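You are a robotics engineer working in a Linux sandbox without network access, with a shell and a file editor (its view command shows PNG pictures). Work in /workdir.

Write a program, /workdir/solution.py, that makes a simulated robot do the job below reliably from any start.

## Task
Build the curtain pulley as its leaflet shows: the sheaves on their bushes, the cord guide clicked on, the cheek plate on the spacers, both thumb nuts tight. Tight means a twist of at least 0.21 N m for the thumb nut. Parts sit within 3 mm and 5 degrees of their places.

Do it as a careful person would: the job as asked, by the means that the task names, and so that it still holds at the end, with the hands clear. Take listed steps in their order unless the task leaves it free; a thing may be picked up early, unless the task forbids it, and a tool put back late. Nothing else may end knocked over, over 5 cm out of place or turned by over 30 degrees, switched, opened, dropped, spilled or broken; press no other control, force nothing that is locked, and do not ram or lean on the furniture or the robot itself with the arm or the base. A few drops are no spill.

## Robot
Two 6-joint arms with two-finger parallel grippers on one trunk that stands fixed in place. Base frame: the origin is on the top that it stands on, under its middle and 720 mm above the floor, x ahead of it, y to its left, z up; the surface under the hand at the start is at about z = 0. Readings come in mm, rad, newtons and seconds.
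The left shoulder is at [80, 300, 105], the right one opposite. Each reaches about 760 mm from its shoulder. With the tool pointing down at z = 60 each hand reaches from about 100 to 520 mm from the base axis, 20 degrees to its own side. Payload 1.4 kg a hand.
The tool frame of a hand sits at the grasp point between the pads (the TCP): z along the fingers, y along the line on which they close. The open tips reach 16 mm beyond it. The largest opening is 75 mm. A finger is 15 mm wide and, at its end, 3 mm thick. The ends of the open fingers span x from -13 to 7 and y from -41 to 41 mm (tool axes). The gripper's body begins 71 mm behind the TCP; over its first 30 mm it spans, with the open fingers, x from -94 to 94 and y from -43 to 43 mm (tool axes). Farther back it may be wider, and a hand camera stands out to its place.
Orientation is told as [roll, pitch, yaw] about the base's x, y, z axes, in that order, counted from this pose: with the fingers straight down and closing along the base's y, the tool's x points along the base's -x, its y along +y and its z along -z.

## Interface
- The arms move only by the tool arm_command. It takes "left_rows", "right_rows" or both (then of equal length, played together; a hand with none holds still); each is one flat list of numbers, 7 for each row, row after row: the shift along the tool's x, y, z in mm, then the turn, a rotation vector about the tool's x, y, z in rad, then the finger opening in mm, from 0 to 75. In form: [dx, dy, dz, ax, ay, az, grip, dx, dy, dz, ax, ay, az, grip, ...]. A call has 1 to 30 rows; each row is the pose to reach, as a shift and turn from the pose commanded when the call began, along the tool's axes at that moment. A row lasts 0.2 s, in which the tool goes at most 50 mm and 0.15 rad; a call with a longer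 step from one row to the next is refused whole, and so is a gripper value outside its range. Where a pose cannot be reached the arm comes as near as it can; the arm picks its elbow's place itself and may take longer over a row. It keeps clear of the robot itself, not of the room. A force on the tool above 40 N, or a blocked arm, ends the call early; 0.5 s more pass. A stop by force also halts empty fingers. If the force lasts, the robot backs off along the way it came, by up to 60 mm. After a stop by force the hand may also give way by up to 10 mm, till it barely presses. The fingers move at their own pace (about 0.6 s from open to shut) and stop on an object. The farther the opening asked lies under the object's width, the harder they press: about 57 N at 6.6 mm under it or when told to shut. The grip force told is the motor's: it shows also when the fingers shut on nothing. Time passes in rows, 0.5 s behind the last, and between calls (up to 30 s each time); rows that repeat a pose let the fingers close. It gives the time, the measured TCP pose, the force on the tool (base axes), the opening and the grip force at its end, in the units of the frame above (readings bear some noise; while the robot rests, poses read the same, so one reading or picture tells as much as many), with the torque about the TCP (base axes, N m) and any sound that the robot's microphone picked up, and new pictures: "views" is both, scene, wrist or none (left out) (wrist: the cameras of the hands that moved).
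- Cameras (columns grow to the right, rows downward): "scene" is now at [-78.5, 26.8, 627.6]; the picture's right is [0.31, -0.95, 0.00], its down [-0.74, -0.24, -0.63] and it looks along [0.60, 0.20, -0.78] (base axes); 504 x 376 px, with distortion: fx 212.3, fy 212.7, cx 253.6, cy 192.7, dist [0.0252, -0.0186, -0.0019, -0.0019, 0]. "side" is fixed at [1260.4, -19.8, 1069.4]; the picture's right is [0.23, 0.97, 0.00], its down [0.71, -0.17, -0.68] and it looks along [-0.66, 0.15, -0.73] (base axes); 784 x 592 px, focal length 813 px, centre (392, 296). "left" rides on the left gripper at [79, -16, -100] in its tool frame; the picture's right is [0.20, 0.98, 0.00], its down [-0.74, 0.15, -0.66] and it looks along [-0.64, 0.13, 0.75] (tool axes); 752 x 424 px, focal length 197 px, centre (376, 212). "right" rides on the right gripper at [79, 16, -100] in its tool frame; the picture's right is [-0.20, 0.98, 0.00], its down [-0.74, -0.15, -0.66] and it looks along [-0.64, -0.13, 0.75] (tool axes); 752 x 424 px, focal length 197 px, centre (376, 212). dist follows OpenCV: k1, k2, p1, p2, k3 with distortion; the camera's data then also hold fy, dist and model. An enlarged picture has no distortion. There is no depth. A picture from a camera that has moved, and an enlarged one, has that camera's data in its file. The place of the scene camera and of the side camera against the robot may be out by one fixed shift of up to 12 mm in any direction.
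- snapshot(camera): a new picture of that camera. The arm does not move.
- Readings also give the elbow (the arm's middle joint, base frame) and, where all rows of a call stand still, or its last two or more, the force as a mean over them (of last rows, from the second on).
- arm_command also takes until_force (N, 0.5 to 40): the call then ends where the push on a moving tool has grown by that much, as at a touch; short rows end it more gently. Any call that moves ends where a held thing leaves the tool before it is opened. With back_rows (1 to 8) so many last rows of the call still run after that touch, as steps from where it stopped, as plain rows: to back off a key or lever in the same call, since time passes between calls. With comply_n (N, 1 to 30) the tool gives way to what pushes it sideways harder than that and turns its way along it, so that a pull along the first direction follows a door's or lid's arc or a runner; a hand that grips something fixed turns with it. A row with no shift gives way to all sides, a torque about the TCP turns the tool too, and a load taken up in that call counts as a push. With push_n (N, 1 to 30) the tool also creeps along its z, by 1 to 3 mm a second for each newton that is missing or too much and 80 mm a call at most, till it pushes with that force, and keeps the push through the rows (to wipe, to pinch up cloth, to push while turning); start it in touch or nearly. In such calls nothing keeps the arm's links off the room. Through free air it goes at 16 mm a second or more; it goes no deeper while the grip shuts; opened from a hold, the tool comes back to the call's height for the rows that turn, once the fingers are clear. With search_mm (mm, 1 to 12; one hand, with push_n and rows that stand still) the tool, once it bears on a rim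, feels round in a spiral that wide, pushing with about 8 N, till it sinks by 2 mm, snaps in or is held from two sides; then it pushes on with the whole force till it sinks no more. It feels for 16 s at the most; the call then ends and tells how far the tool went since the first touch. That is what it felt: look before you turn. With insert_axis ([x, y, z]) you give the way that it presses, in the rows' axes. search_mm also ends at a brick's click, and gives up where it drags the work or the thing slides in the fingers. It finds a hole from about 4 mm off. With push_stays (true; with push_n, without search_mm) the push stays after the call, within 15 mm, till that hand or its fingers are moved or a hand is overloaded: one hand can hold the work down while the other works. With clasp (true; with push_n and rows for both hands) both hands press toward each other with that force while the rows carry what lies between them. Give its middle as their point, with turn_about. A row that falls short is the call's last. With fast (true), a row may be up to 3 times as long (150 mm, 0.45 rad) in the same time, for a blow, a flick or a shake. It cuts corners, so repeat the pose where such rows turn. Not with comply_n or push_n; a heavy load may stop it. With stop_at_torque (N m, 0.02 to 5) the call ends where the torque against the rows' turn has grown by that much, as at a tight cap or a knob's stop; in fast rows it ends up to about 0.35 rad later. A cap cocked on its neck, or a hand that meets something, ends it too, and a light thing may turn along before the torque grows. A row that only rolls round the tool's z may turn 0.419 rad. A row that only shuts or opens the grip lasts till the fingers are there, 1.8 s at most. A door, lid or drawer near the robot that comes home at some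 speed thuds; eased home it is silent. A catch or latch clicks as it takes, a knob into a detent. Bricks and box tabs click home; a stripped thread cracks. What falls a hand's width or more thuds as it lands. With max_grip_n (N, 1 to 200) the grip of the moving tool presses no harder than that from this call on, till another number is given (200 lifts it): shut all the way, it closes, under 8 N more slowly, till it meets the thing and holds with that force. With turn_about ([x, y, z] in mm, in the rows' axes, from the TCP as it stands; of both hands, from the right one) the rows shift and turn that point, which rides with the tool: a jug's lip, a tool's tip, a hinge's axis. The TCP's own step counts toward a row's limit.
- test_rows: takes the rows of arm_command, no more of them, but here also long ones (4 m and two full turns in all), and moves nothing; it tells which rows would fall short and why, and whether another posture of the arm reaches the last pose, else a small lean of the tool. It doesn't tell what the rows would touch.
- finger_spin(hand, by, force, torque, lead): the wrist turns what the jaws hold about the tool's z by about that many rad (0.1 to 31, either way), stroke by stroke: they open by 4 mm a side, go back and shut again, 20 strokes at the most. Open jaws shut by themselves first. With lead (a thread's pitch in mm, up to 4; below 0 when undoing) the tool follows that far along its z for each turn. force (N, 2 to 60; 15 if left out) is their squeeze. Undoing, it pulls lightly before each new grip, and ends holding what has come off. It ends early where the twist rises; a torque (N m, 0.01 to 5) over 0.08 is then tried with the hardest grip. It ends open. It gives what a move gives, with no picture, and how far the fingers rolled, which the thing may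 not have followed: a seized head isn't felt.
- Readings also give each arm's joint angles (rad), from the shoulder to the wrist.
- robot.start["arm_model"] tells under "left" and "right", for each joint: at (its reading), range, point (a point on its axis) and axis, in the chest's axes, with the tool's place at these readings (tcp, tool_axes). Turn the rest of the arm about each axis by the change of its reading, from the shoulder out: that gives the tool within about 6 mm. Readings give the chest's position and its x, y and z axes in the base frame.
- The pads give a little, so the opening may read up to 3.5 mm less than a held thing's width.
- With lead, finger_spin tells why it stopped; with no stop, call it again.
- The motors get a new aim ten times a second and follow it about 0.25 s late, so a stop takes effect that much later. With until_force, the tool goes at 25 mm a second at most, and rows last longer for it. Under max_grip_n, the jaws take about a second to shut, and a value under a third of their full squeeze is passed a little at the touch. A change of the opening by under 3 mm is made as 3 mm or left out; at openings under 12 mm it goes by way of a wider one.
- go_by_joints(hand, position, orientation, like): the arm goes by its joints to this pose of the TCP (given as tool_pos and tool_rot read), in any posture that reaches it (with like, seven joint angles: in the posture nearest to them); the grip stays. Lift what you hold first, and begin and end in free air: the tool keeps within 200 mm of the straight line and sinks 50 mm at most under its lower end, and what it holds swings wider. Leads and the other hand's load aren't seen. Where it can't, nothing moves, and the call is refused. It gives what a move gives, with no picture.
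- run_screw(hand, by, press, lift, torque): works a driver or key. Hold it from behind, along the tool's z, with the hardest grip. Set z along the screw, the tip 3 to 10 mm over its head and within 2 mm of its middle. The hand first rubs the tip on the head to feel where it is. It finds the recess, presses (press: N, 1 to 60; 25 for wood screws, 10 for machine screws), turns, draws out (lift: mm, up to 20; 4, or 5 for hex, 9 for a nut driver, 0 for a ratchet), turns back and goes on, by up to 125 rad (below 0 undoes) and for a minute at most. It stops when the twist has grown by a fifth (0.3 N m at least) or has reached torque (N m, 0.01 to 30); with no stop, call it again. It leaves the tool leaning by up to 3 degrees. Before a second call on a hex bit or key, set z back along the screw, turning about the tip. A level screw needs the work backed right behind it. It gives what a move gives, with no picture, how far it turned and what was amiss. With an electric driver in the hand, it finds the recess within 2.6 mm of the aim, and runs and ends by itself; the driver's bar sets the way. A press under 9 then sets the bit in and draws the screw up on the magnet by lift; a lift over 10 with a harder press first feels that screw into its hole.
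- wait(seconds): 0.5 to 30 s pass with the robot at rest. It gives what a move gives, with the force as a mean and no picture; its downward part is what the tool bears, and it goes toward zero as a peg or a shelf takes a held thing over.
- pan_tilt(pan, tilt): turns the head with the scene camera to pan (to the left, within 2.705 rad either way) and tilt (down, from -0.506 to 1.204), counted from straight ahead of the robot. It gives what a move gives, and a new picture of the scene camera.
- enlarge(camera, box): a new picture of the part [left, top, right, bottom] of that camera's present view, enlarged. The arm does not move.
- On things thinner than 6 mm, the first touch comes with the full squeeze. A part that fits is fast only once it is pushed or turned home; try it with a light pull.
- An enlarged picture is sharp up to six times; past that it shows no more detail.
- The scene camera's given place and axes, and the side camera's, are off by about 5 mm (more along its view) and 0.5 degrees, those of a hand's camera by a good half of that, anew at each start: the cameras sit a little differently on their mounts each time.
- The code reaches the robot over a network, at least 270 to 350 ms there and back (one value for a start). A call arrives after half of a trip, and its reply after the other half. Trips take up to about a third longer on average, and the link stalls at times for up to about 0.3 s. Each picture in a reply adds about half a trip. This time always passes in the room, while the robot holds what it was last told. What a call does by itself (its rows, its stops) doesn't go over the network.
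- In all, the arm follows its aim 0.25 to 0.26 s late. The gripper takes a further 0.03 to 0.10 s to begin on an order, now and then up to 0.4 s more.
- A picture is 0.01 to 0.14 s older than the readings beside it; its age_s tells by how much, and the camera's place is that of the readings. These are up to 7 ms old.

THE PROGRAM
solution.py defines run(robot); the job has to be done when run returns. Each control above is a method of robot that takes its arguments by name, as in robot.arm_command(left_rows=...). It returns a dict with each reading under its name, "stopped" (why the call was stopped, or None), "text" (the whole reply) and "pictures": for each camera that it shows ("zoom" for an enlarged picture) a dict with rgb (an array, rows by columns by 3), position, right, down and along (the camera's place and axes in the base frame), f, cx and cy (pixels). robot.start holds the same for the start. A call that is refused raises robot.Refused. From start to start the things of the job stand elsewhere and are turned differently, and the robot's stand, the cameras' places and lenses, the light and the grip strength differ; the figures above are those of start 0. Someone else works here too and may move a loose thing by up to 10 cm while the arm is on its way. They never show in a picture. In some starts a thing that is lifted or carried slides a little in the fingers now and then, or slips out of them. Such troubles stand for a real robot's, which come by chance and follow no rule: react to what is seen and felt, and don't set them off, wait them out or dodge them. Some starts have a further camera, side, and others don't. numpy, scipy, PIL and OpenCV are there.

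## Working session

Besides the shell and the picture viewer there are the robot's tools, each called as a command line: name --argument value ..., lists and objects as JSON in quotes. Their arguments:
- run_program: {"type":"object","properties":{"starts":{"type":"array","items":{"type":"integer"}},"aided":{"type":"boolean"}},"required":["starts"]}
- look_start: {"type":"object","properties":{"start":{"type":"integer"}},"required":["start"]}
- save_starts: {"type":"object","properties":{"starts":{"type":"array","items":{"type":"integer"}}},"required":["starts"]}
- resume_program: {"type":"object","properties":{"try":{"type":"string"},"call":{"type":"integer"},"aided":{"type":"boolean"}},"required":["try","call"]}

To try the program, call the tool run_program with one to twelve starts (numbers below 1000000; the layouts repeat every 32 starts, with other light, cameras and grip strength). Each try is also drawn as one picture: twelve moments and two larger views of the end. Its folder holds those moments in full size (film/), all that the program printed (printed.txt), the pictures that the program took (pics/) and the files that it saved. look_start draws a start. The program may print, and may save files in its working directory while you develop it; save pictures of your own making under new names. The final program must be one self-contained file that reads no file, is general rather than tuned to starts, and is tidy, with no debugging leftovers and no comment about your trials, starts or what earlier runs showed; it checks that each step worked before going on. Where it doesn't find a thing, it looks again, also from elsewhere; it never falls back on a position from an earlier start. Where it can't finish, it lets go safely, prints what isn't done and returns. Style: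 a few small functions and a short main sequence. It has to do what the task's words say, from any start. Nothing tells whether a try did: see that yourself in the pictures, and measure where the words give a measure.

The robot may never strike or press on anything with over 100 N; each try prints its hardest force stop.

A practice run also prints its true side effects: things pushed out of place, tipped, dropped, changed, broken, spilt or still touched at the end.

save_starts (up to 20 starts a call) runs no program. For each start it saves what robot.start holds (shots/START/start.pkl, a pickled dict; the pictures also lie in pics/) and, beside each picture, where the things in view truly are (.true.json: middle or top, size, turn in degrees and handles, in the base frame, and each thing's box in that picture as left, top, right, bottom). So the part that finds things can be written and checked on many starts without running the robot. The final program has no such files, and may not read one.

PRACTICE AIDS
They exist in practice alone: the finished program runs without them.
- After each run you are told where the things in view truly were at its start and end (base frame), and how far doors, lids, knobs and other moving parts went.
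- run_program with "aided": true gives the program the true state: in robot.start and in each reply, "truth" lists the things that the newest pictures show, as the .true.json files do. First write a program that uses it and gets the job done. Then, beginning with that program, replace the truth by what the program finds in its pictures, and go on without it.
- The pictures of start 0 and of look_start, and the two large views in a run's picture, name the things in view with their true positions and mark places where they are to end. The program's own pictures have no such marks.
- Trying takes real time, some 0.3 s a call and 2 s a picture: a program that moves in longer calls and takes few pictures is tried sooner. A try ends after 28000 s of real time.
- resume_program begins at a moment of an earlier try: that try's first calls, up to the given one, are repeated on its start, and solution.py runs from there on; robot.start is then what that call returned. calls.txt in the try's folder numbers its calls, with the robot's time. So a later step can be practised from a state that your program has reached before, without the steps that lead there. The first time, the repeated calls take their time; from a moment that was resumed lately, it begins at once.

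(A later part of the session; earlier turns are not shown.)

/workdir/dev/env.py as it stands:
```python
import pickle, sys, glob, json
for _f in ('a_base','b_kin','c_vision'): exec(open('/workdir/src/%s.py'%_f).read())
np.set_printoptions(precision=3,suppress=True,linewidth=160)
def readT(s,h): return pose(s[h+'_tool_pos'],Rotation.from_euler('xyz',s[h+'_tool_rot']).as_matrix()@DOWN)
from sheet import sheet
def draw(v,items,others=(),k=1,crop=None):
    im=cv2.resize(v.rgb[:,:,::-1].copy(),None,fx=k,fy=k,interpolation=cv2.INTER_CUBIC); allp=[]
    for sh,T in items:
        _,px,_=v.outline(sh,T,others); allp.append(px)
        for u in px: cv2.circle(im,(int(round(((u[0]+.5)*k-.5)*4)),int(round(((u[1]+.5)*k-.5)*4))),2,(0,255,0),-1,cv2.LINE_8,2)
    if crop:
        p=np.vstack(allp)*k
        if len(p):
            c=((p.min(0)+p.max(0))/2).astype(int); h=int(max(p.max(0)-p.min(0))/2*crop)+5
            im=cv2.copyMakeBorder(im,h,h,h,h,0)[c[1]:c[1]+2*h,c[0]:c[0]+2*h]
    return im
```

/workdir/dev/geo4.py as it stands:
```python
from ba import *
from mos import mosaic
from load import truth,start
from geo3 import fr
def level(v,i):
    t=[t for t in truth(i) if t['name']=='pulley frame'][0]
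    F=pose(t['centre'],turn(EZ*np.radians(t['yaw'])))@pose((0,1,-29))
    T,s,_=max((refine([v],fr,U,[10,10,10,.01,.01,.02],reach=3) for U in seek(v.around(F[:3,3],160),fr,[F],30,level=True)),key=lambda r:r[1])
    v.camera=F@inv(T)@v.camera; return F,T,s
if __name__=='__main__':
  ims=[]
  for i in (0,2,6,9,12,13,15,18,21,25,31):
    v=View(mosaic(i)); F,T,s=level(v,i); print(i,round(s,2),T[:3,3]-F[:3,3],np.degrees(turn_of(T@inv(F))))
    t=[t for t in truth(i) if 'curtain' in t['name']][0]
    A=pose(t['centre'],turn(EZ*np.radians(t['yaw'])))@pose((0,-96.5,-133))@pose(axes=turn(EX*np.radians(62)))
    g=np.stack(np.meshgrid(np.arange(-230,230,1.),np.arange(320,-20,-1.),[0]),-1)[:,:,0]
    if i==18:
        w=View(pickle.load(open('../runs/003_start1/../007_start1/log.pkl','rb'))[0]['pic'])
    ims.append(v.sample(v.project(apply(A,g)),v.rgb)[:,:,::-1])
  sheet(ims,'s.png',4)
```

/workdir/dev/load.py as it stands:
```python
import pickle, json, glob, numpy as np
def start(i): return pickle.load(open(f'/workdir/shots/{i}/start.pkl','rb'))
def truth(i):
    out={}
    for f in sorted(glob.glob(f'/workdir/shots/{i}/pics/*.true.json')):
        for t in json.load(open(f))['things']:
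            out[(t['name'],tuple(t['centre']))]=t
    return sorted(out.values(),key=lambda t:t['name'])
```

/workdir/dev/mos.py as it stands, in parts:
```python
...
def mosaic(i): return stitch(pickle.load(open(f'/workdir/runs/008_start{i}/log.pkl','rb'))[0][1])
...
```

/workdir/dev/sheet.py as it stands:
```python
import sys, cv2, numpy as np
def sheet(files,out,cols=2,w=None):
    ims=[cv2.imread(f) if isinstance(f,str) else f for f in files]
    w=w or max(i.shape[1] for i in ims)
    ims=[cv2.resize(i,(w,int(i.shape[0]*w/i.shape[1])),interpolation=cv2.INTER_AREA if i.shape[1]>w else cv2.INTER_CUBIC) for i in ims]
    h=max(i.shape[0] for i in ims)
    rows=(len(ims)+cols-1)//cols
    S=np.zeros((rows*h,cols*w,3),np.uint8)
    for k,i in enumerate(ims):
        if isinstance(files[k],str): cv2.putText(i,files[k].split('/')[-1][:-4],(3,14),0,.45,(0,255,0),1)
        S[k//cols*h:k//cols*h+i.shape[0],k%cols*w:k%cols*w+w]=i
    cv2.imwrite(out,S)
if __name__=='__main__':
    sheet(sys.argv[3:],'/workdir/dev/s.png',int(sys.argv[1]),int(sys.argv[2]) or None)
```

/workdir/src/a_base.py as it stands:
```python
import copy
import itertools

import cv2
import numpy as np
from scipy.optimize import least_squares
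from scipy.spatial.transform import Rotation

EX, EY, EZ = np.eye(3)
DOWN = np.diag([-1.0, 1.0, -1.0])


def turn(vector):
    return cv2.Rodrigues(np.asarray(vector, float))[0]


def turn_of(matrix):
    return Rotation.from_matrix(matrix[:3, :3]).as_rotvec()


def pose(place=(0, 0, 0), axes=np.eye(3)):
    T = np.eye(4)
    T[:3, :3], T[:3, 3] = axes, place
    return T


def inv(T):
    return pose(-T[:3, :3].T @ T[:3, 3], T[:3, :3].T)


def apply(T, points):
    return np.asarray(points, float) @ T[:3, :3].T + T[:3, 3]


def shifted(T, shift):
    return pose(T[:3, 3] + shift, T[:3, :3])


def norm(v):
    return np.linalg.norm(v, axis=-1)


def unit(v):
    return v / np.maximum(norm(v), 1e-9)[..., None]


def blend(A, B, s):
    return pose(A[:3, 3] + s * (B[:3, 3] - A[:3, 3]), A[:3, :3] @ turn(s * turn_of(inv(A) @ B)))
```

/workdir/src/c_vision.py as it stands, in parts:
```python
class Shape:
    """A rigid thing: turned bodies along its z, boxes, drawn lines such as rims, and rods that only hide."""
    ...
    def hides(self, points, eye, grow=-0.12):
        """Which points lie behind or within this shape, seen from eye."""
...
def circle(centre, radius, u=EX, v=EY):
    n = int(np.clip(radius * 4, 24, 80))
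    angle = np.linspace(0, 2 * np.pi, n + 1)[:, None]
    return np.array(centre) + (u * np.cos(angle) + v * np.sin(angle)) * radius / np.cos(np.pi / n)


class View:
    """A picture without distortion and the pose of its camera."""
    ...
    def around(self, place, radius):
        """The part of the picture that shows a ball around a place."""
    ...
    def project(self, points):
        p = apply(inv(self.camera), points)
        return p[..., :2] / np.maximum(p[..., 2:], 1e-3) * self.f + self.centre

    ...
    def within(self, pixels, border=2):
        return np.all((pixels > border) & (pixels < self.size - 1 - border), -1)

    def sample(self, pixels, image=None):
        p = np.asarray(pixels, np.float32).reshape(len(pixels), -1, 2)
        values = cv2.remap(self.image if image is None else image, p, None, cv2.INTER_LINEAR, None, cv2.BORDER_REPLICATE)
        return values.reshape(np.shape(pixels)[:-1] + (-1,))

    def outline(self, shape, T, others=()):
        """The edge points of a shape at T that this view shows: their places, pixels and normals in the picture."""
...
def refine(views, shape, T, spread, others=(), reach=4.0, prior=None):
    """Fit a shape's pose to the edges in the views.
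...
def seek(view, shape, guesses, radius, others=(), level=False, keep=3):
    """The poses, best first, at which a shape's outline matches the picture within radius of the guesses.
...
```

View /workdir/dev/s.png

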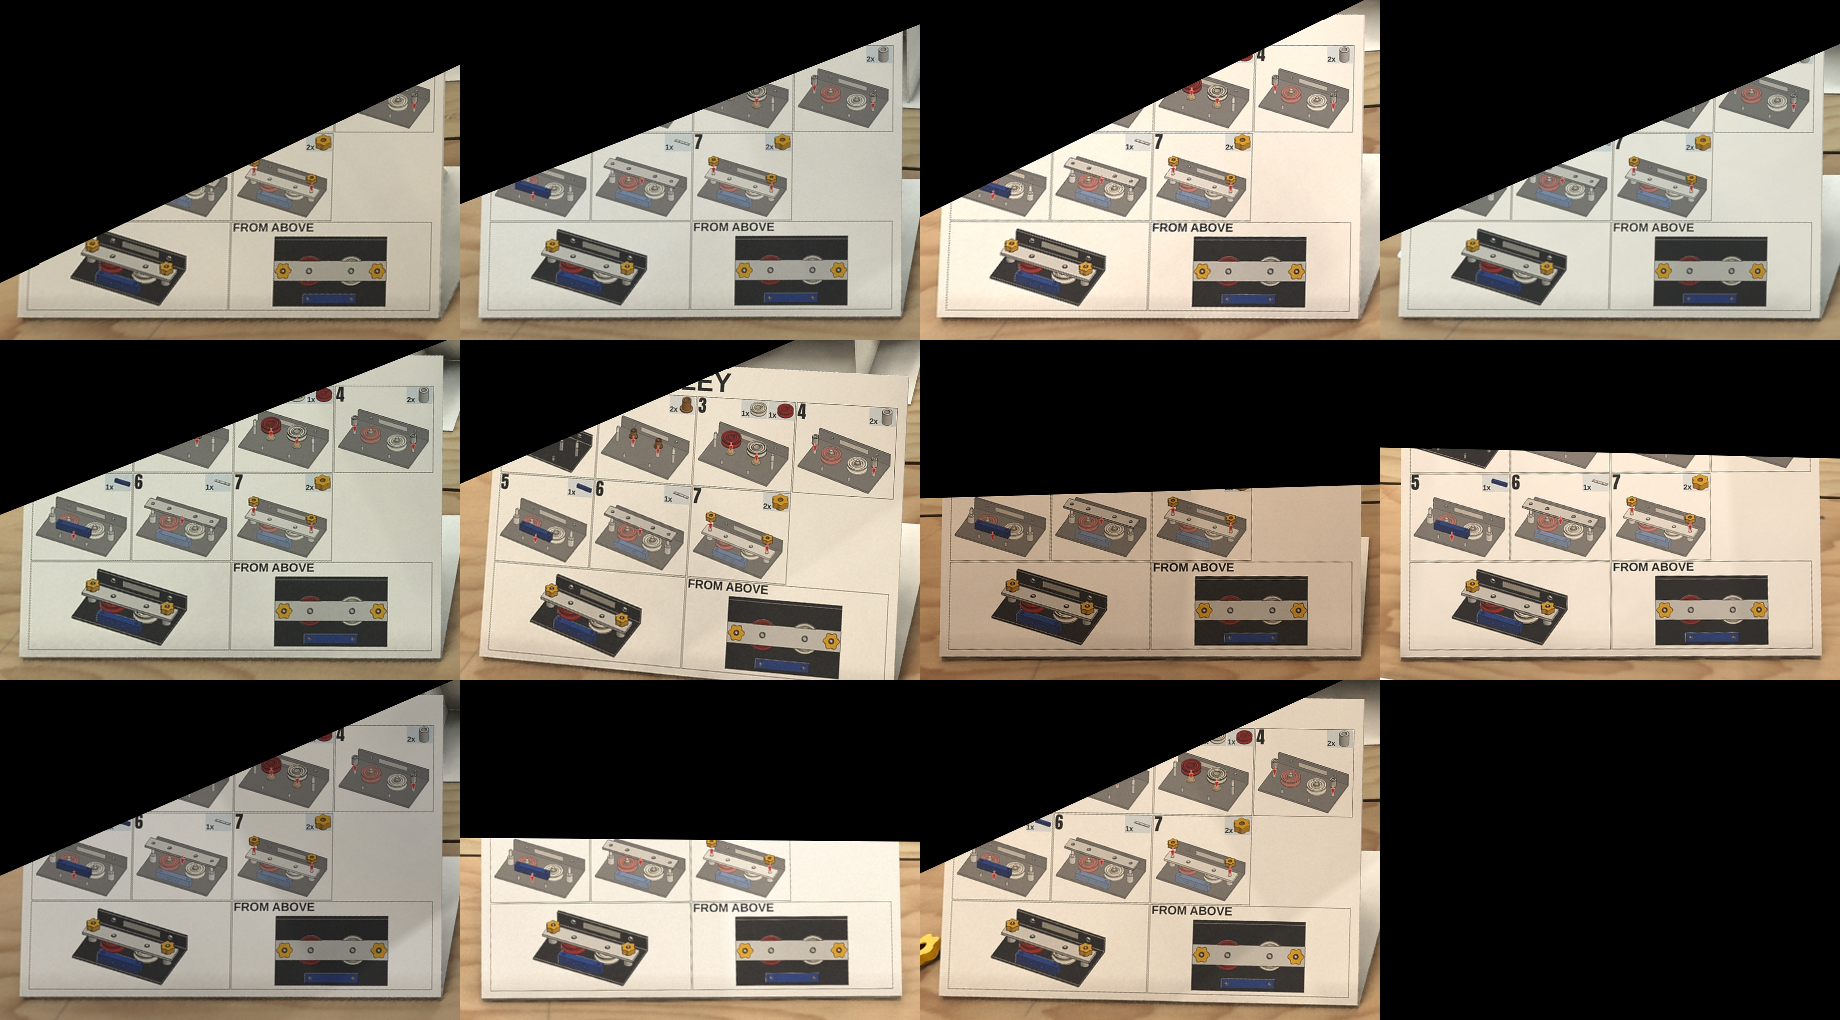

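```bash
cd /workdir; cat > src/d_things.py <<'E'


STUDS, AXLES, PEGS, DECK = 92.0, 41.0, (42.0, -53.0), 8.0
FRAME = Shape(
    [((s * x, y), [(r, DECK), (r, top - bevel), (r - 1, top)]) for s in (-1, 1)
     for x, y, r, top, bevel in ((STUDS, 0, 4, 58, 2), (AXLES, 0, 5, 40, 1), (*PEGS, 3, 22, 1))],
    [((-109.7, -67.8, 2), (109.7, 66, 7.8)), ((-109.7, 60.1, 7.8), (109.7, 66, 41.6))])
LEAN = pose(axes=turn(EX * np.radians(62)))
LEAFLET = Shape(lines=[apply(LEAN, [(u, v, 0) for u, v in outline + outline[:1]]) for outline in (
    [(-210, 3), (210, 3), (210, 300), (-210, 300)], [(45, 13), (157, 13), (157, 83), (45, 83)],
    [(-124, 91), (-44, 66), (-44, 50), (-68, 14), (-159, 43), (-130, 70)])], step=3)


def star(z):
    angle = np.linspace(0, 2 * np.pi, 73)
    radius = 13.87 + 1.71 * np.cos(6 * angle)
    return np.c_[radius * np.cos(angle), radius * np.sin(angle), np.full(73, z)]


def resting(height, *tilts):
    """Poses in which a part rests on the top: each given by its turn about x and the height of its middle."""
    return [pose((0, 0, z), turn(EX * np.radians(tilt))) @ pose((0, 0, -height / 2)) for tilt, z in tilts]


Kind = collections.namedtuple("Kind", "name shape colour size period rests")
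SHEAVE = Shape([((0, 0), [(28.5, 0.6), (28.5, 1.6)]), ((0, 0), [(28.5, 16.4), (28.5, 17.4)])],
               lines=[circle((0, 0, z), 9.5) for z in (0.8, 17.2)], rods=[(0, 0, 22, 0.8, 17.2)], step=0.8)
BUSH = Kind("bush", Shape([((0, 0), [(13, 0.5), (13, 2.6)]), ((0, 0), [(9, 3), (9, 23.4)])],
                          lines=[circle((0, 0, z), 5.5) for z in (0.5, 23.4)], step=0.6),
            "bronze", (26, 26, 24), 0, resting(24, (0, 12), (101, 11), (180, 12)))
RED = Kind("red sheave", SHEAVE, "red", (57, 57, 18), 0, resting(18, (0, 9), (90, 28.5)))
WHITE = RED._replace(name="white sheave", colour="pale")
SPACER = Kind("spacer", Shape([((0, 0), [(8.45, 0), (9, 0.6), (9, 23.4), (8.45, 24)])],
                              lines=[circle((0, 0, z), 5.05) for z in (0, 24)], step=0.6),
              "pale", (18, 18, 24), 0, resting(24, (0, 12), (90, 9)))
GUIDE = Kind("cord guide", Shape(
    boxes=[((-52, -8.9, 0.1), (52, 8.9, 21.9))],
    lines=[circle((x, y, 11), 4.1, EX, EZ) for x in (-13, 13) for y in (-8.9, 8.9)]
    + [circle((x, 0, z), 3.6) for x in (-PEGS[0], PEGS[0]) for z in (0.1, 21.9)], step=0.8),
    "blue", (104, 18, 22), np.pi, resting(22, (90, 9), (0, 11)))
PLATE = Kind("cheek plate", Shape(
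    boxes=[((-110, -18.9, 0), (110, 18.9, 6))],
    lines=[circle((s * x, 0, z), r) for s in (-1, 1) for x, r in ((AXLES, 6), (STUDS, 4.95)) for z in (0, 6)]),
    "pale", (220, 38, 6), np.pi, resting(6, (0, 19), (0, 3)))
NUT = Kind("thumb nut", Shape([((0, 0), [(8.5, 0.2), (8.5, 6)])], lines=[star(6.4), star(17.6)]
                              + [circle((0, 0, z), 4.7) for z in (0.2, 17.6)], rods=[(0, 0, 13.2, 6.4, 17.6)], step=0.6),
           "yellow", (31, 31, 18), np.pi / 3, resting(18, (0, 9), (180, 9), (90, 13.7)))
E
sed -i 's/^import copy/import collections\nimport copy/' src/a_base.py; cd dev; sed -i "s/'c_vision')/'c_vision','d_things')/" env.py
cat > col.py <<'E'
from env import *
from mos import mosaic
from load import truth
from geo4 import level
K={'bronze bush':BUSH,'red sheave wheel':RED,'white sheave wheel':WHITE,'spacer sleeve':SPACER,'cord guide':GUIDE,'cheek plate':PLATE,'thumb nut':NUT}
def tpose(t): return pose(t['centre'],turn(EZ*np.radians(t['yaw']))@turn(EX*np.radians(t['tilt'])))@pose((0,0,-t['size'][2]/2))
if __name__=='__main__':
  S={}
  for i in (0,2,3,6,9,12,13,15,18,21,25,31):
    v=View(mosaic(i)); F,T,s=level(v,i)
    l=np.log(cv2.GaussianBlur(v.rgb,(0,0),.8).astype(np.float32)+10); c=np.dstack([l[...,0]-l[...,1],l[...,2]-l[...,1],l.mean(2)])
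    g=np.stack(np.meshgrid(np.arange(100,450,3),np.arange(-250,250,3),[0]),-1).reshape(-1,3); w=v.sample(v.project(g),c); w0=np.median(w,0)
    if i<10: print('wood',w0)
    S.setdefault('wood',[]).append(np.percentile(w-w0,[3,50,90],axis=0))
    for t in truth(i):
        if t['name'] in K:
            k=K[t['name']]; T=tpose(t); r={'bronze bush':7.5,'spacer sleeve':7,'thumb nut':9}.get(t['name'],15)
            P=circle((0,0,k.size[2]),r) if k not in(GUIDE,) else np.array([(x,9,z) for x in range(-48,48,4) for z in (4,18)])
            if k is PLATE: P=np.array([(x,y,6) for x in range(-100,100,4) for y in (-12,12)])
            U,s,_=max((refine([v],k.shape,U,[3,3,3,.01,.01,.05],reach=2) for U in seek(v.around(T[:3,3],130),k.shape,[T],5,level=True) or [T]),key=lambda r:r[1])
            if s<.5: print(i,t['name'],s); continue
            S.setdefault(t['name'],[]).append(np.percentile(v.sample(v.project(apply(U,P)),c)-w0,[10,50,90],axis=0))
            S.setdefault('err '+t['name'],[]).append([np.r_[(U[:3,3]-T[:3,3])[:2],s]]*3)
            if k is BUSH: S.setdefault('bush all',[]).append(np.percentile(v.sample(v.project(apply(U,np.vstack([circle((0,0,z),8) for z in (3,10,17)]))),c)-w0,[10,50,90],axis=0))
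    S.setdefault('frame',[]).append(np.percentile(v.sample(v.project(apply(F,[(x,y,8) for x in range(-100,100,5) for y in range(-60,50,5)])),c)-w0,[10,50,90],axis=0))
  for k,a in S.items():
    a=np.array(a); print('%-24s'%k,' | '.join('%.2f [%.2f %.2f] %.2f'%(a[:,0,j].mean(),a[:,1,j].min(),a[:,1,j].max(),a[:,2,j].mean()) for j in range(3)))
E
python3 col.py
```

```text
wood [ 0.177 -0.298  4.881]
wood [ 0.142 -0.255  4.944]
wood [ 0.199 -0.293  5.058]
wood [ 0.197 -0.272  5.077]
wood [ 0.139 -0.254  4.986]
9 spacer sleeve 0.3208020939978882
13 thumb nut 0.25021587112306637
15 spacer sleeve 0.4895681109393621
15 spacer sleeve 0.35425147678761715
25 thumb nut 0.34138970021042997
wood                     -0.19 [0.00 0.00] 0.04 | -0.04 [0.00 0.00] 0.25 | -0.88 [0.00 0.00] 0.15
bronze bush              0.06 [-0.19 0.17] 0.09 | -0.36 [-0.43 0.06] -0.29 | -0.02 [-0.60 0.49] 0.05
err bronze bush          0.34 [-0.96 1.79] 0.34 | -0.26 [-1.82 0.71] -0.26 | 0.98 [0.91 1.00] 0.98
bush all                 0.09 [0.22 0.36] 0.39 | -0.74 [-0.67 -0.40] -0.31 | -1.47 [-0.93 -0.62] -0.08
cheek plate              -0.18 [-0.21 -0.16] -0.17 | 0.25 [0.24 0.28] 0.27 | 0.18 [0.30 0.66] 0.50
err cheek plate          0.58 [-0.15 0.99] 0.58 | 0.19 [-0.50 0.66] 0.19 | 0.97 [0.85 1.00] 0.97
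cord guide               -0.48 [-0.56 -0.42] -0.45 | 0.74 [0.70 0.80] 0.76 | -0.08 [-0.12 -0.02] -0.05
err cord guide           0.28 [-1.15 3.00] 0.28 | -0.21 [-1.66 0.88] -0.21 | 0.97 [0.89 1.00] 0.97
red sheave wheel         0.53 [0.57 0.86] 0.88 | 0.15 [0.17 0.20] 0.21 | -0.38 [-0.41 -0.03] -0.07
err red sheave wheel     0.55 [-1.34 2.55] 0.55 | -0.30 [-1.98 0.88] -0.30 | 0.94 [0.89 0.99] 0.94
spacer sleeve            -0.18 [-0.21 -0.15] -0.16 | 0.24 [0.23 0.28] 0.26 | 0.42 [0.22 0.63] 0.45
err spacer sleeve        0.21 [-0.67 1.24] 0.21 | 0.27 [-0.46 0.94] 0.27 | 0.78 [0.69 0.88] 0.78
thumb nut                -0.05 [-0.20 0.05] -0.04 | -0.63 [-1.27 -0.24] -0.60 | 0.17 [-0.00 0.34] 0.19
err thumb nut            -0.52 [-1.59 0.31] -0.52 | -0.20 [-1.26 0.75] -0.20 | 0.95 [0.90 1.00] 0.95
white sheave wheel       -0.18 [-0.21 -0.15] -0.17 | 0.24 [0.23 0.27] 0.26 | 0.54 [0.50 0.65] 0.56
err white sheave wheel   0.43 [-0.60 2.29] 0.43 | 0.29 [-0.33 1.21] 0.29 | 0.93 [0.88 0.99] 0.93
frame                    -0.18 [-0.18 -0.16] -0.16 | 0.24 [0.25 0.27] 0.27 | -0.53 [-0.50 -0.29] -0.27
```

```bash
cd /workdir; cat > src/e_find.py <<'E'


FLAT = np.array([15, 15, 15, 0.01, 0.01, 0.1])


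def yawed(angle, place=(0, 0, 0)):
    return pose(place, turn(EZ * angle))


def heading(T):
    return np.arctan2(T[1, 0], T[0, 0])


def stitch(tiles):
    """One picture from enlarged parts of the same view."""
    f = np.mean([t["f"] for t in tiles])
    corners = np.array([(np.array([(0, 0), t["rgb"].shape[1::-1]]) - (t["cx"], t["cy"])) * f / t["f"] for t in tiles])
    low = corners[:, 0].min(0)
    size = tuple((corners[:, 1].max(0) - low).astype(int))
    total, weights = np.zeros(size[::-1] + (3,), np.float32), np.full(size[::-1], 1e-3, np.float32)
    for tile, (corner, _) in zip(tiles, corners):
        k = f / tile["f"]
        move = np.c_[np.eye(2) * k, corner - low + (k - 1) / 2]
        ramps = [np.minimum(np.arange(n), np.arange(n)[::-1]) for n in tile["rgb"].shape[:2]]
        weight = cv2.warpAffine(np.minimum.outer(*ramps).astype(np.float32), move, size)
        total += cv2.warpAffine(tile["rgb"], move, size, flags=cv2.INTER_CUBIC) * weight[..., None]
        weights += weight
    return dict(tiles[0], rgb=(total / weights[..., None] + 0.5).astype(np.uint8), f=f, cx=-low[0], cy=-low[1])


def colour_masks(view):
    """Where the picture has each of the parts' colours, judged against the wood of the top."""
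    logs = np.log(cv2.GaussianBlur(view.rgb, (0, 0), 0.8).astype(np.float32) + 10)
    tones = np.dstack([logs[..., 0] - logs[..., 1], logs[..., 2] - logs[..., 1], logs.mean(2)])
    some = tones[::5, ::5].reshape(-1, 3)
    warmth = some[:, 0] - some[:, 1]
    wood = np.median(some[warmth > 0.6 * np.percentile(warmth, 90)], 0)
    red, blue, light = np.moveaxis(tones - wood, 2, 0)
    plain = (blue > 0.14) & (blue < 0.45) & (red < -0.06)
    return {"red": (red > 0.35) & (blue > -0.05), "blue": (blue > 0.5) & (red < -0.25),
            "yellow": (blue < -0.2) & (red < 0.15), "bronze": (blue < -0.22) & (red > 0.02),
            "pale": plain & (light > -0.05), "dark": plain & (light < -0.05)}


def blobs(view, mask, height, width, count, others=()):
    """The places at a height where a patch of that width stands out from its surroundings in a mask."""
    step = max(1.5, width / 10)
    grid = np.stack(np.meshgrid(np.arange(-120, 880, step), np.arange(-720, 720, step), [height]), -1)[:, :, 0]
    pixels = view.project(grid)
    plan = view.sample(pixels, mask.astype(np.float32))[..., 0] * view.within(pixels)
    score = cv2.GaussianBlur(plan, (0, 0), 0.35 * width / step) - cv2.GaussianBlur(plan, (0, 0), 0.9 * width / step)
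    span = int(width / step) | 1
    peaks = (score == cv2.dilate(score, np.ones((span, span)))) & (score > 0.03)
    places = grid[peaks][np.argsort(-score[peaks])]
    for other, U in others:
        places = places[~other.hides(apply(inv(U), places), apply(inv(U), view.camera[:3, 3]), 2)]
    return places[:count]


def best_fit(view, shape, guesses, radius, spread=FLAT, others=(), level=True, reach=2.5, keep=3):
    """The pose near the guesses at which a shape fits best, its score and its information matrix."""
    middle = apply(guesses[0], shape.points.mean(0))
    part = view.around(middle, radius + norm(shape.points - shape.points.mean(0)).max())
    fits = [refine([part], shape, T, spread, others, reach) for T in seek(part, shape, guesses, radius, others, level, keep)]
    return max(fits, key=lambda fit: fit[1], default=(guesses[0], 0.0, np.zeros((6, 6))))


def find_frame(view, masks):
    fits = [best_fit(view, FRAME, [yawed(a, place * (1, 1, 0)) for a in np.radians(np.arange(0, 360, 4))], 50, reach=4)
            for place in blobs(view, masks["dark"], DECK, 130, 3)]
    T, score, _ = max(fits, key=lambda fit: fit[1], default=(None, 0, None))
    return T if score > 0.6 else None


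def find_leaflet(view, masks):
    fits = []
    for place in blobs(view, masks["pale"], 130, 250, 4):
        facing = np.arctan2(place[1], place[0]) - np.pi / 2
        guesses = [yawed(facing + a, place * (1, 1, 0)) @ pose((x, -70, 0))
                   for x in (0, -110, 110) for a in np.radians(np.arange(-75, 76, 3))]
        fits.append(best_fit(view, LEAFLET, guesses, 90, [30, 30, 5, 0.01, 0.01, 0.1], reach=12, keep=5))
    T, score, _ = max(fits, key=lambda fit: fit[1], default=(None, 0, None))
    return T, score


def find_parts(view, masks, kind, others, fallen=False):
    """Poses and scores, best first, of the parts of a kind that stand, or with fallen, that lie any way."""
    found = []
    top = apply(kind.rests[0], kind.shape.points)[:, 2].max()
    for place in blobs(view, masks[kind.colour], top, kind.size[1], 12 if kind.colour == "pale" else 5, others):
        if any(norm(T[:2, 3] - place[:2]) < kind.size[0] / 2 and score > 0.75 for T, score in found):
            continue
        fits = []
        for rest in kind.rests if fallen else kind.rests[:1]:
            period = kind.period if abs(rest[2, 2]) > 0.99 else 2 * np.pi
            angles = np.arange(0, period + 0.01, min(0.2, 12 / kind.size[0]))
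            guesses = [yawed(a, place * (1, 1, 0)) @ rest for a in angles]
            spread = np.r_[[5] * 3, np.maximum(np.abs(rest[2, :3]) * 0.2, 0.01)]
            fits.append(best_fit(view, kind.shape, guesses, 0.45 * kind.size[0] + 8, spread, others, keep=2))
        T, score, _ = max(fits, key=lambda fit: fit[1])
        hull = np.zeros(view.size[::-1], np.uint8)
        cv2.fillConvexPoly(hull, cv2.convexHull(view.project(apply(T, kind.shape.points)).astype(np.int32)), 1)
        if masks[kind.colour][hull > 0].sum() > 0.15 * hull.sum():
            found.append((T, score))
    found.sort(key=lambda fit: -fit[1])
    return [(T, score) for k, (T, score) in enumerate(found)
            if all(norm(T[:2, 3] - U[:2, 3]) > kind.size[1] * 0.8 for U, _ in found[:k])]
E
cd dev; sed -i "s/'d_things')/'d_things','e_find')/" env.py; cat > t_find.py <<'E'
from env import *
from load import truth
from col import K,tpose
import time
for i in (0,2,3,6,9,12,13,15,18,21,25,31):
    t0=time.time(); v=View(stitch(pickle.load(open(f'/workdir/runs/008_start{i}/log.pkl','rb'))[0][1])); m=colour_masks(v)
    T=find_frame(v,m); t=[t for t in truth(i) if t['name']=='pulley frame'][0]
    F=pose(t['centre'],turn(EZ*np.radians(t['yaw'])))@pose((0,1,-29)); e=norm(T[:3,3]-F[:3,3]); v.camera=F@inv(T)@v.camera
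    t1=time.time(); Lf,s=find_leaflet(v,m); t2=time.time(); t=[t for t in truth(i) if 'curtain' in t['name']][0]
    D=inv(pose(t['centre'],turn(EZ*np.radians(t['yaw'])))@pose((0,-96.5,-133)))@Lf
    out='%d fr %.0f leaf %.2f %s %.1f |'%(i,e,s,D[:3,3].round(),np.degrees(heading(D)))
    for name,k in K.items():
        R=find_parts(v,m,k,[(FRAME,F)]); tr=[tpose(t) for t in truth(i) if t['name']==name]; out+=' '+k.name[:3]
        for T,s in R[:len(tr)+1]:
            d=min(norm(apply(T,(0,0,k.size[2]/2))-apply(U,(0,0,k.size[2]/2))) for U in tr); out+=' %.2f'%s+('(%.0f)'%d if d<9 else 'X')
    print(out,'t %.1f %.1f %.1f'%(t1-t0,t2-t1,time.time()-t2))
E
python3 t_find.py
```

```text
0 fr 19 leaf 0.75 [ 3. -3.  5.] -0.1 | bus 1.00(1) 0.99(4) 0.48X red 0.96(3) whi 0.89(4) 0.53X spa 0.69X 0.66X 0.53X cor 1.00(1) 0.61X che 0.98(3) 0.66X thu 0.95(1) 0.95(2) 0.70X t 2.4 1.2 6.9
2 fr 5 leaf 0.80 [ 0. -1.  1.] 0.4 | bus 1.00(7) 0.99(5) 0.55X red 0.98(2) whi 0.96(1) 0.52X spa 0.70X 0.53X 0.45X cor 0.97(3) 0.67X che 0.84(2) 0.67X thu 0.97(3) 0.95(1) 0.64X t 2.3 0.9 8.3
3 fr 11 leaf 0.57 [-153.   89.   -1.] -17.0 | bus 1.00(1) 0.98(4) 0.54X red 0.95(3) 0.51X whi 0.94(4) 0.59X spa 0.53X 0.52X 0.49X cor 0.93(3) che 0.95(1) 0.70X thu 1.00(0) 0.95(0) 0.63X t 2.4 0.6 7.6
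6 fr 19 leaf 0.84 [-1. -1.  1.] -0.1 | bus 0.99(2) 0.98(2) 0.57X red 0.91(5) whi 0.96(1) 0.50X spa 0.53X 0.52X 0.50X cor 0.89(1) che 0.83(4) 0.52X thu 0.94(0) 0.94(2) 0.63X t 2.3 0.9 7.4
9 fr 13 leaf 0.73 [ 2. -3.  5.] -0.2 | bus 0.99(6) 0.96(2) 0.48X red 0.87X whi 0.89(1) 0.50X spa 0.66X 0.51X 0.43X cor 1.00(0) che 0.97(2) 0.57X thu 0.94(2) 0.93(5) 0.61X t 2.7 1.0 7.8
12 fr 14 leaf 0.80 [ 1. -2.  2.] -0.1 | bus 0.99(6) 0.98(5) 0.57X red 0.86X 0.50X whi 0.92(3) 0.55X spa 0.56X 0.52X 0.47X cor 0.99(2) che 0.86(8) 0.63X thu 0.98(1) 0.96(0) 0.65X t 2.3 1.0 7.4
13 fr 10 leaf 0.53 [-63. 213.  -2.] -3.8 | bus 1.00(4) 0.95X 0.57X red 0.88(4) 0.57X whi 0.93(1) 0.53X spa 0.65X 0.64X 0.56X cor 0.98(1) che 0.85(7) 0.65X thu 0.96(2) 0.61X 0.53X t 2.4 1.3 7.5
15 fr 12 leaf 0.83 [ 0. -4.  3.] -1.0 | bus 0.99(1) 0.98(2) 0.59X red 0.86(1) whi 0.87(1) 0.55X spa 0.60X 0.57X 0.56X cor 0.99(1) che 0.98(2) 0.62X thu 0.97(4) 0.92(1) 0.46X t 2.9 1.0 7.8
18 fr 10 leaf 0.82 [ 0. -0.  2.] -0.2 | bus 1.00(3) 0.99(1) 0.54X red 0.98(7) whi 0.94(1) 0.50X spa 0.68X 0.57X 0.50X cor 0.91(1) che 0.96(2) thu 0.99(2) 0.89(3) 0.61X t 3.2 1.3 7.5
21 fr 5 leaf 0.75 [ 1. -3.  5.] 0.2 | bus 0.99(2) 0.98(4) 0.52X red 0.93(4) 0.74X whi 0.90(2) 0.47X spa 0.55X 0.54X 0.50X cor 0.99(3) che 0.98(3) 0.60X thu 0.97(3) 0.89(3) 0.61X t 2.3 1.2 7.7
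25 fr 8 leaf 0.82 [ 1.  1. -1.] 0.0 | bus 0.99(2) 0.93(5) 0.55X red 0.97(0) whi 0.99(2) 0.56X spa 0.53X 0.53X 0.47X cor 1.00(2) che 0.99(3) 0.62X thu 0.98(2) 0.57X 0.51X t 2.3 1.2 7.4
31 fr 14 leaf 0.79 [-0. -5.  2.] -1.2 | bus 0.98(6) 0.92(6) 0.55X red 0.88X 0.56X whi 0.96(0) 0.47X spa 0.50X 0.46X 0.45X cor 0.98(1) 0.67X che 0.76(6) 0.65X thu 0.96(1) 0.95(3) 0.63X t 2.8 1.0 7.5
```

```bash
cd /workdir && ls -la . src dev runs && wc -l src/*.py
```

```text
.:
total 56
drwxr-xr-x  8 agent agent  4096 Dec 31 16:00 .
drwxr-xr-x 22 root  root   4096 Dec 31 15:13 ..
drwxr-xr-x  2 agent agent  4096 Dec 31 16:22 dev
drwxr-xr-x  2 agent agent  4096 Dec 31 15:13 pics
drwxr-xr-x 19 agent agent  4096 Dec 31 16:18 runs
drwxr-xr-x 34 agent agent  4096 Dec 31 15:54 shots
-rw-r--r--  1 agent agent 16817 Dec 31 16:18 solution.py
drwxr-xr-x  2 agent agent  4096 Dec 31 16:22 src
drwxr-xr-x  3 agent agent  4096 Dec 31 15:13 start0

dev:
total 2180
drwxr-xr-x 2 agent agent    4096 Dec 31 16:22 .
drwxr-xr-x 8 agent agent    4096 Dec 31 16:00 ..
-rw-r--r-- 1 agent agent    1711 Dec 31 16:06 ba.py
-rw-r--r-- 1 agent agent     138 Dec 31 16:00 build.py
-rw-r--r-- 1 agent agent     485 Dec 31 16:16 cal1.pkl
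-rw-r--r-- 1 agent agent    1700 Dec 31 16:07 cal1.py
-rw-r--r-- 1 agent agent    1771 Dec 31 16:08 cal2.py
-rw-r--r-- 1 agent agent    2184 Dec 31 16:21 col.py
-rw-r--r-- 1 agent agent     913 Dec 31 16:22 env.py
-rw-r--r-- 1 agent agent   10042 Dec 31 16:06 ff.pkl
-rw-r--r-- 1 agent agent   10042 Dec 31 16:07 ff2.pkl
-rw-r--r-- 1 agent agent     710 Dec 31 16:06 geo2.py
-rw-r--r-- 1 agent agent    4077 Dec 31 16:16 geo3.py
-rw-r--r-- 1 agent agent    1055 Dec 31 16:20 geo4.py
-rw-r--r-- 1 agent agent    1301 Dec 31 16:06 geo_frame.py
-rw-r--r-- 1 agent agent  238284 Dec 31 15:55 layouts.png
-rw-r--r-- 1 agent agent    1084 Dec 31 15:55 layouts.py
-rw-r--r-- 1 agent agent     365 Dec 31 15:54 load.py
-rw-r--r-- 1 agent agent    1213 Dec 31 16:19 mos.py
-rw-r--r-- 1 agent agent 1885062 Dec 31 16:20 s.png
-rw-r--r-- 1 agent agent     755 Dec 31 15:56 sheet.py
-rw-r--r-- 1 agent agent    1104 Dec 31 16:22 t_find.py
-rw-r--r-- 1 agent agent     715 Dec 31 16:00 t_kin.py

runs:
total 76
drwxr-xr-x 19 agent agent 4096 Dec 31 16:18 .
drwxr-xr-x  8 agent agent 4096 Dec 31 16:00 ..
drwxr-xr-x  4 agent agent 4096 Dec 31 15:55 003_start1
drwxr-xr-x  4 agent agent 4096 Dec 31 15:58 004_start1
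drwxr-xr-x  4 agent agent 4096 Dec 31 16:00 005_start1
drwxr-xr-x  4 agent agent 4096 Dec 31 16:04 006_start1
drwxr-xr-x  4 agent agent 4096 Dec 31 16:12 007_start1
drwxr-xr-x  4 agent agent 4096 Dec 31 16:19 008_start0
drwxr-xr-x  4 agent agent 4096 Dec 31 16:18 008_start12
drwxr-xr-x  4 agent agent 4096 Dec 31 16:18 008_start13
drwxr-xr-x  4 agent agent 4096 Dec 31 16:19 008_start15
drwxr-xr-x  4 agent agent 4096 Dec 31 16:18 008_start18
drwxr-xr-x  4 agent agent 4096 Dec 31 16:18 008_start2
drwxr-xr-x  4 agent agent 4096 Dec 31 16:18 008_start21
drwxr-xr-x  4 agent agent 4096 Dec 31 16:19 008_start25
drwxr-xr-x  4 agent agent 4096 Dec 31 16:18 008_start3
drwxr-xr-x  4 agent agent 4096 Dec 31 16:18 008_start31
drwxr-xr-x  4 agent agent 4096 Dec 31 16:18 008_start6
drwxr-xr-x  4 agent agent 4096 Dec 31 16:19 008_start9

src:
total 56
drwxr-xr-x 2 agent agent  4096 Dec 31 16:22 .
drwxr-xr-x 8 agent agent  4096 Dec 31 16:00 ..
-rw-r--r-- 1 agent agent   958 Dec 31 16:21 a_base.py
-rw-r--r-- 1 agent agent  1668 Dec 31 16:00 b_kin.py
-rw-r--r-- 1 agent agent 11436 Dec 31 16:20 c_vision.py
-rw-r--r-- 1 agent agent  2931 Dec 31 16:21 d_things.py
-rw-r--r-- 1 agent agent  5780 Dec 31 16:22 e_find.py
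-rw-r--r-- 1 agent agent  1527 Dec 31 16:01 x_collect.py
-rw-r--r-- 1 agent agent  2336 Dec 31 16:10 x_collect2.py
-rw-r--r-- 1 agent agent  2393 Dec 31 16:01 x_devarm.py
-rw-r--r-- 1 agent agent  1065 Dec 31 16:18 x_survey.py
   49 src/a_base.py
   32 src/b_kin.py
  207 src/c_vision.py
   47 src/d_things.py
  107 src/e_find.py
   28 src/x_collect.py
   36 src/x_collect2.py
   44 src/x_devarm.py
   21 src/x_survey.py
  571 total
```

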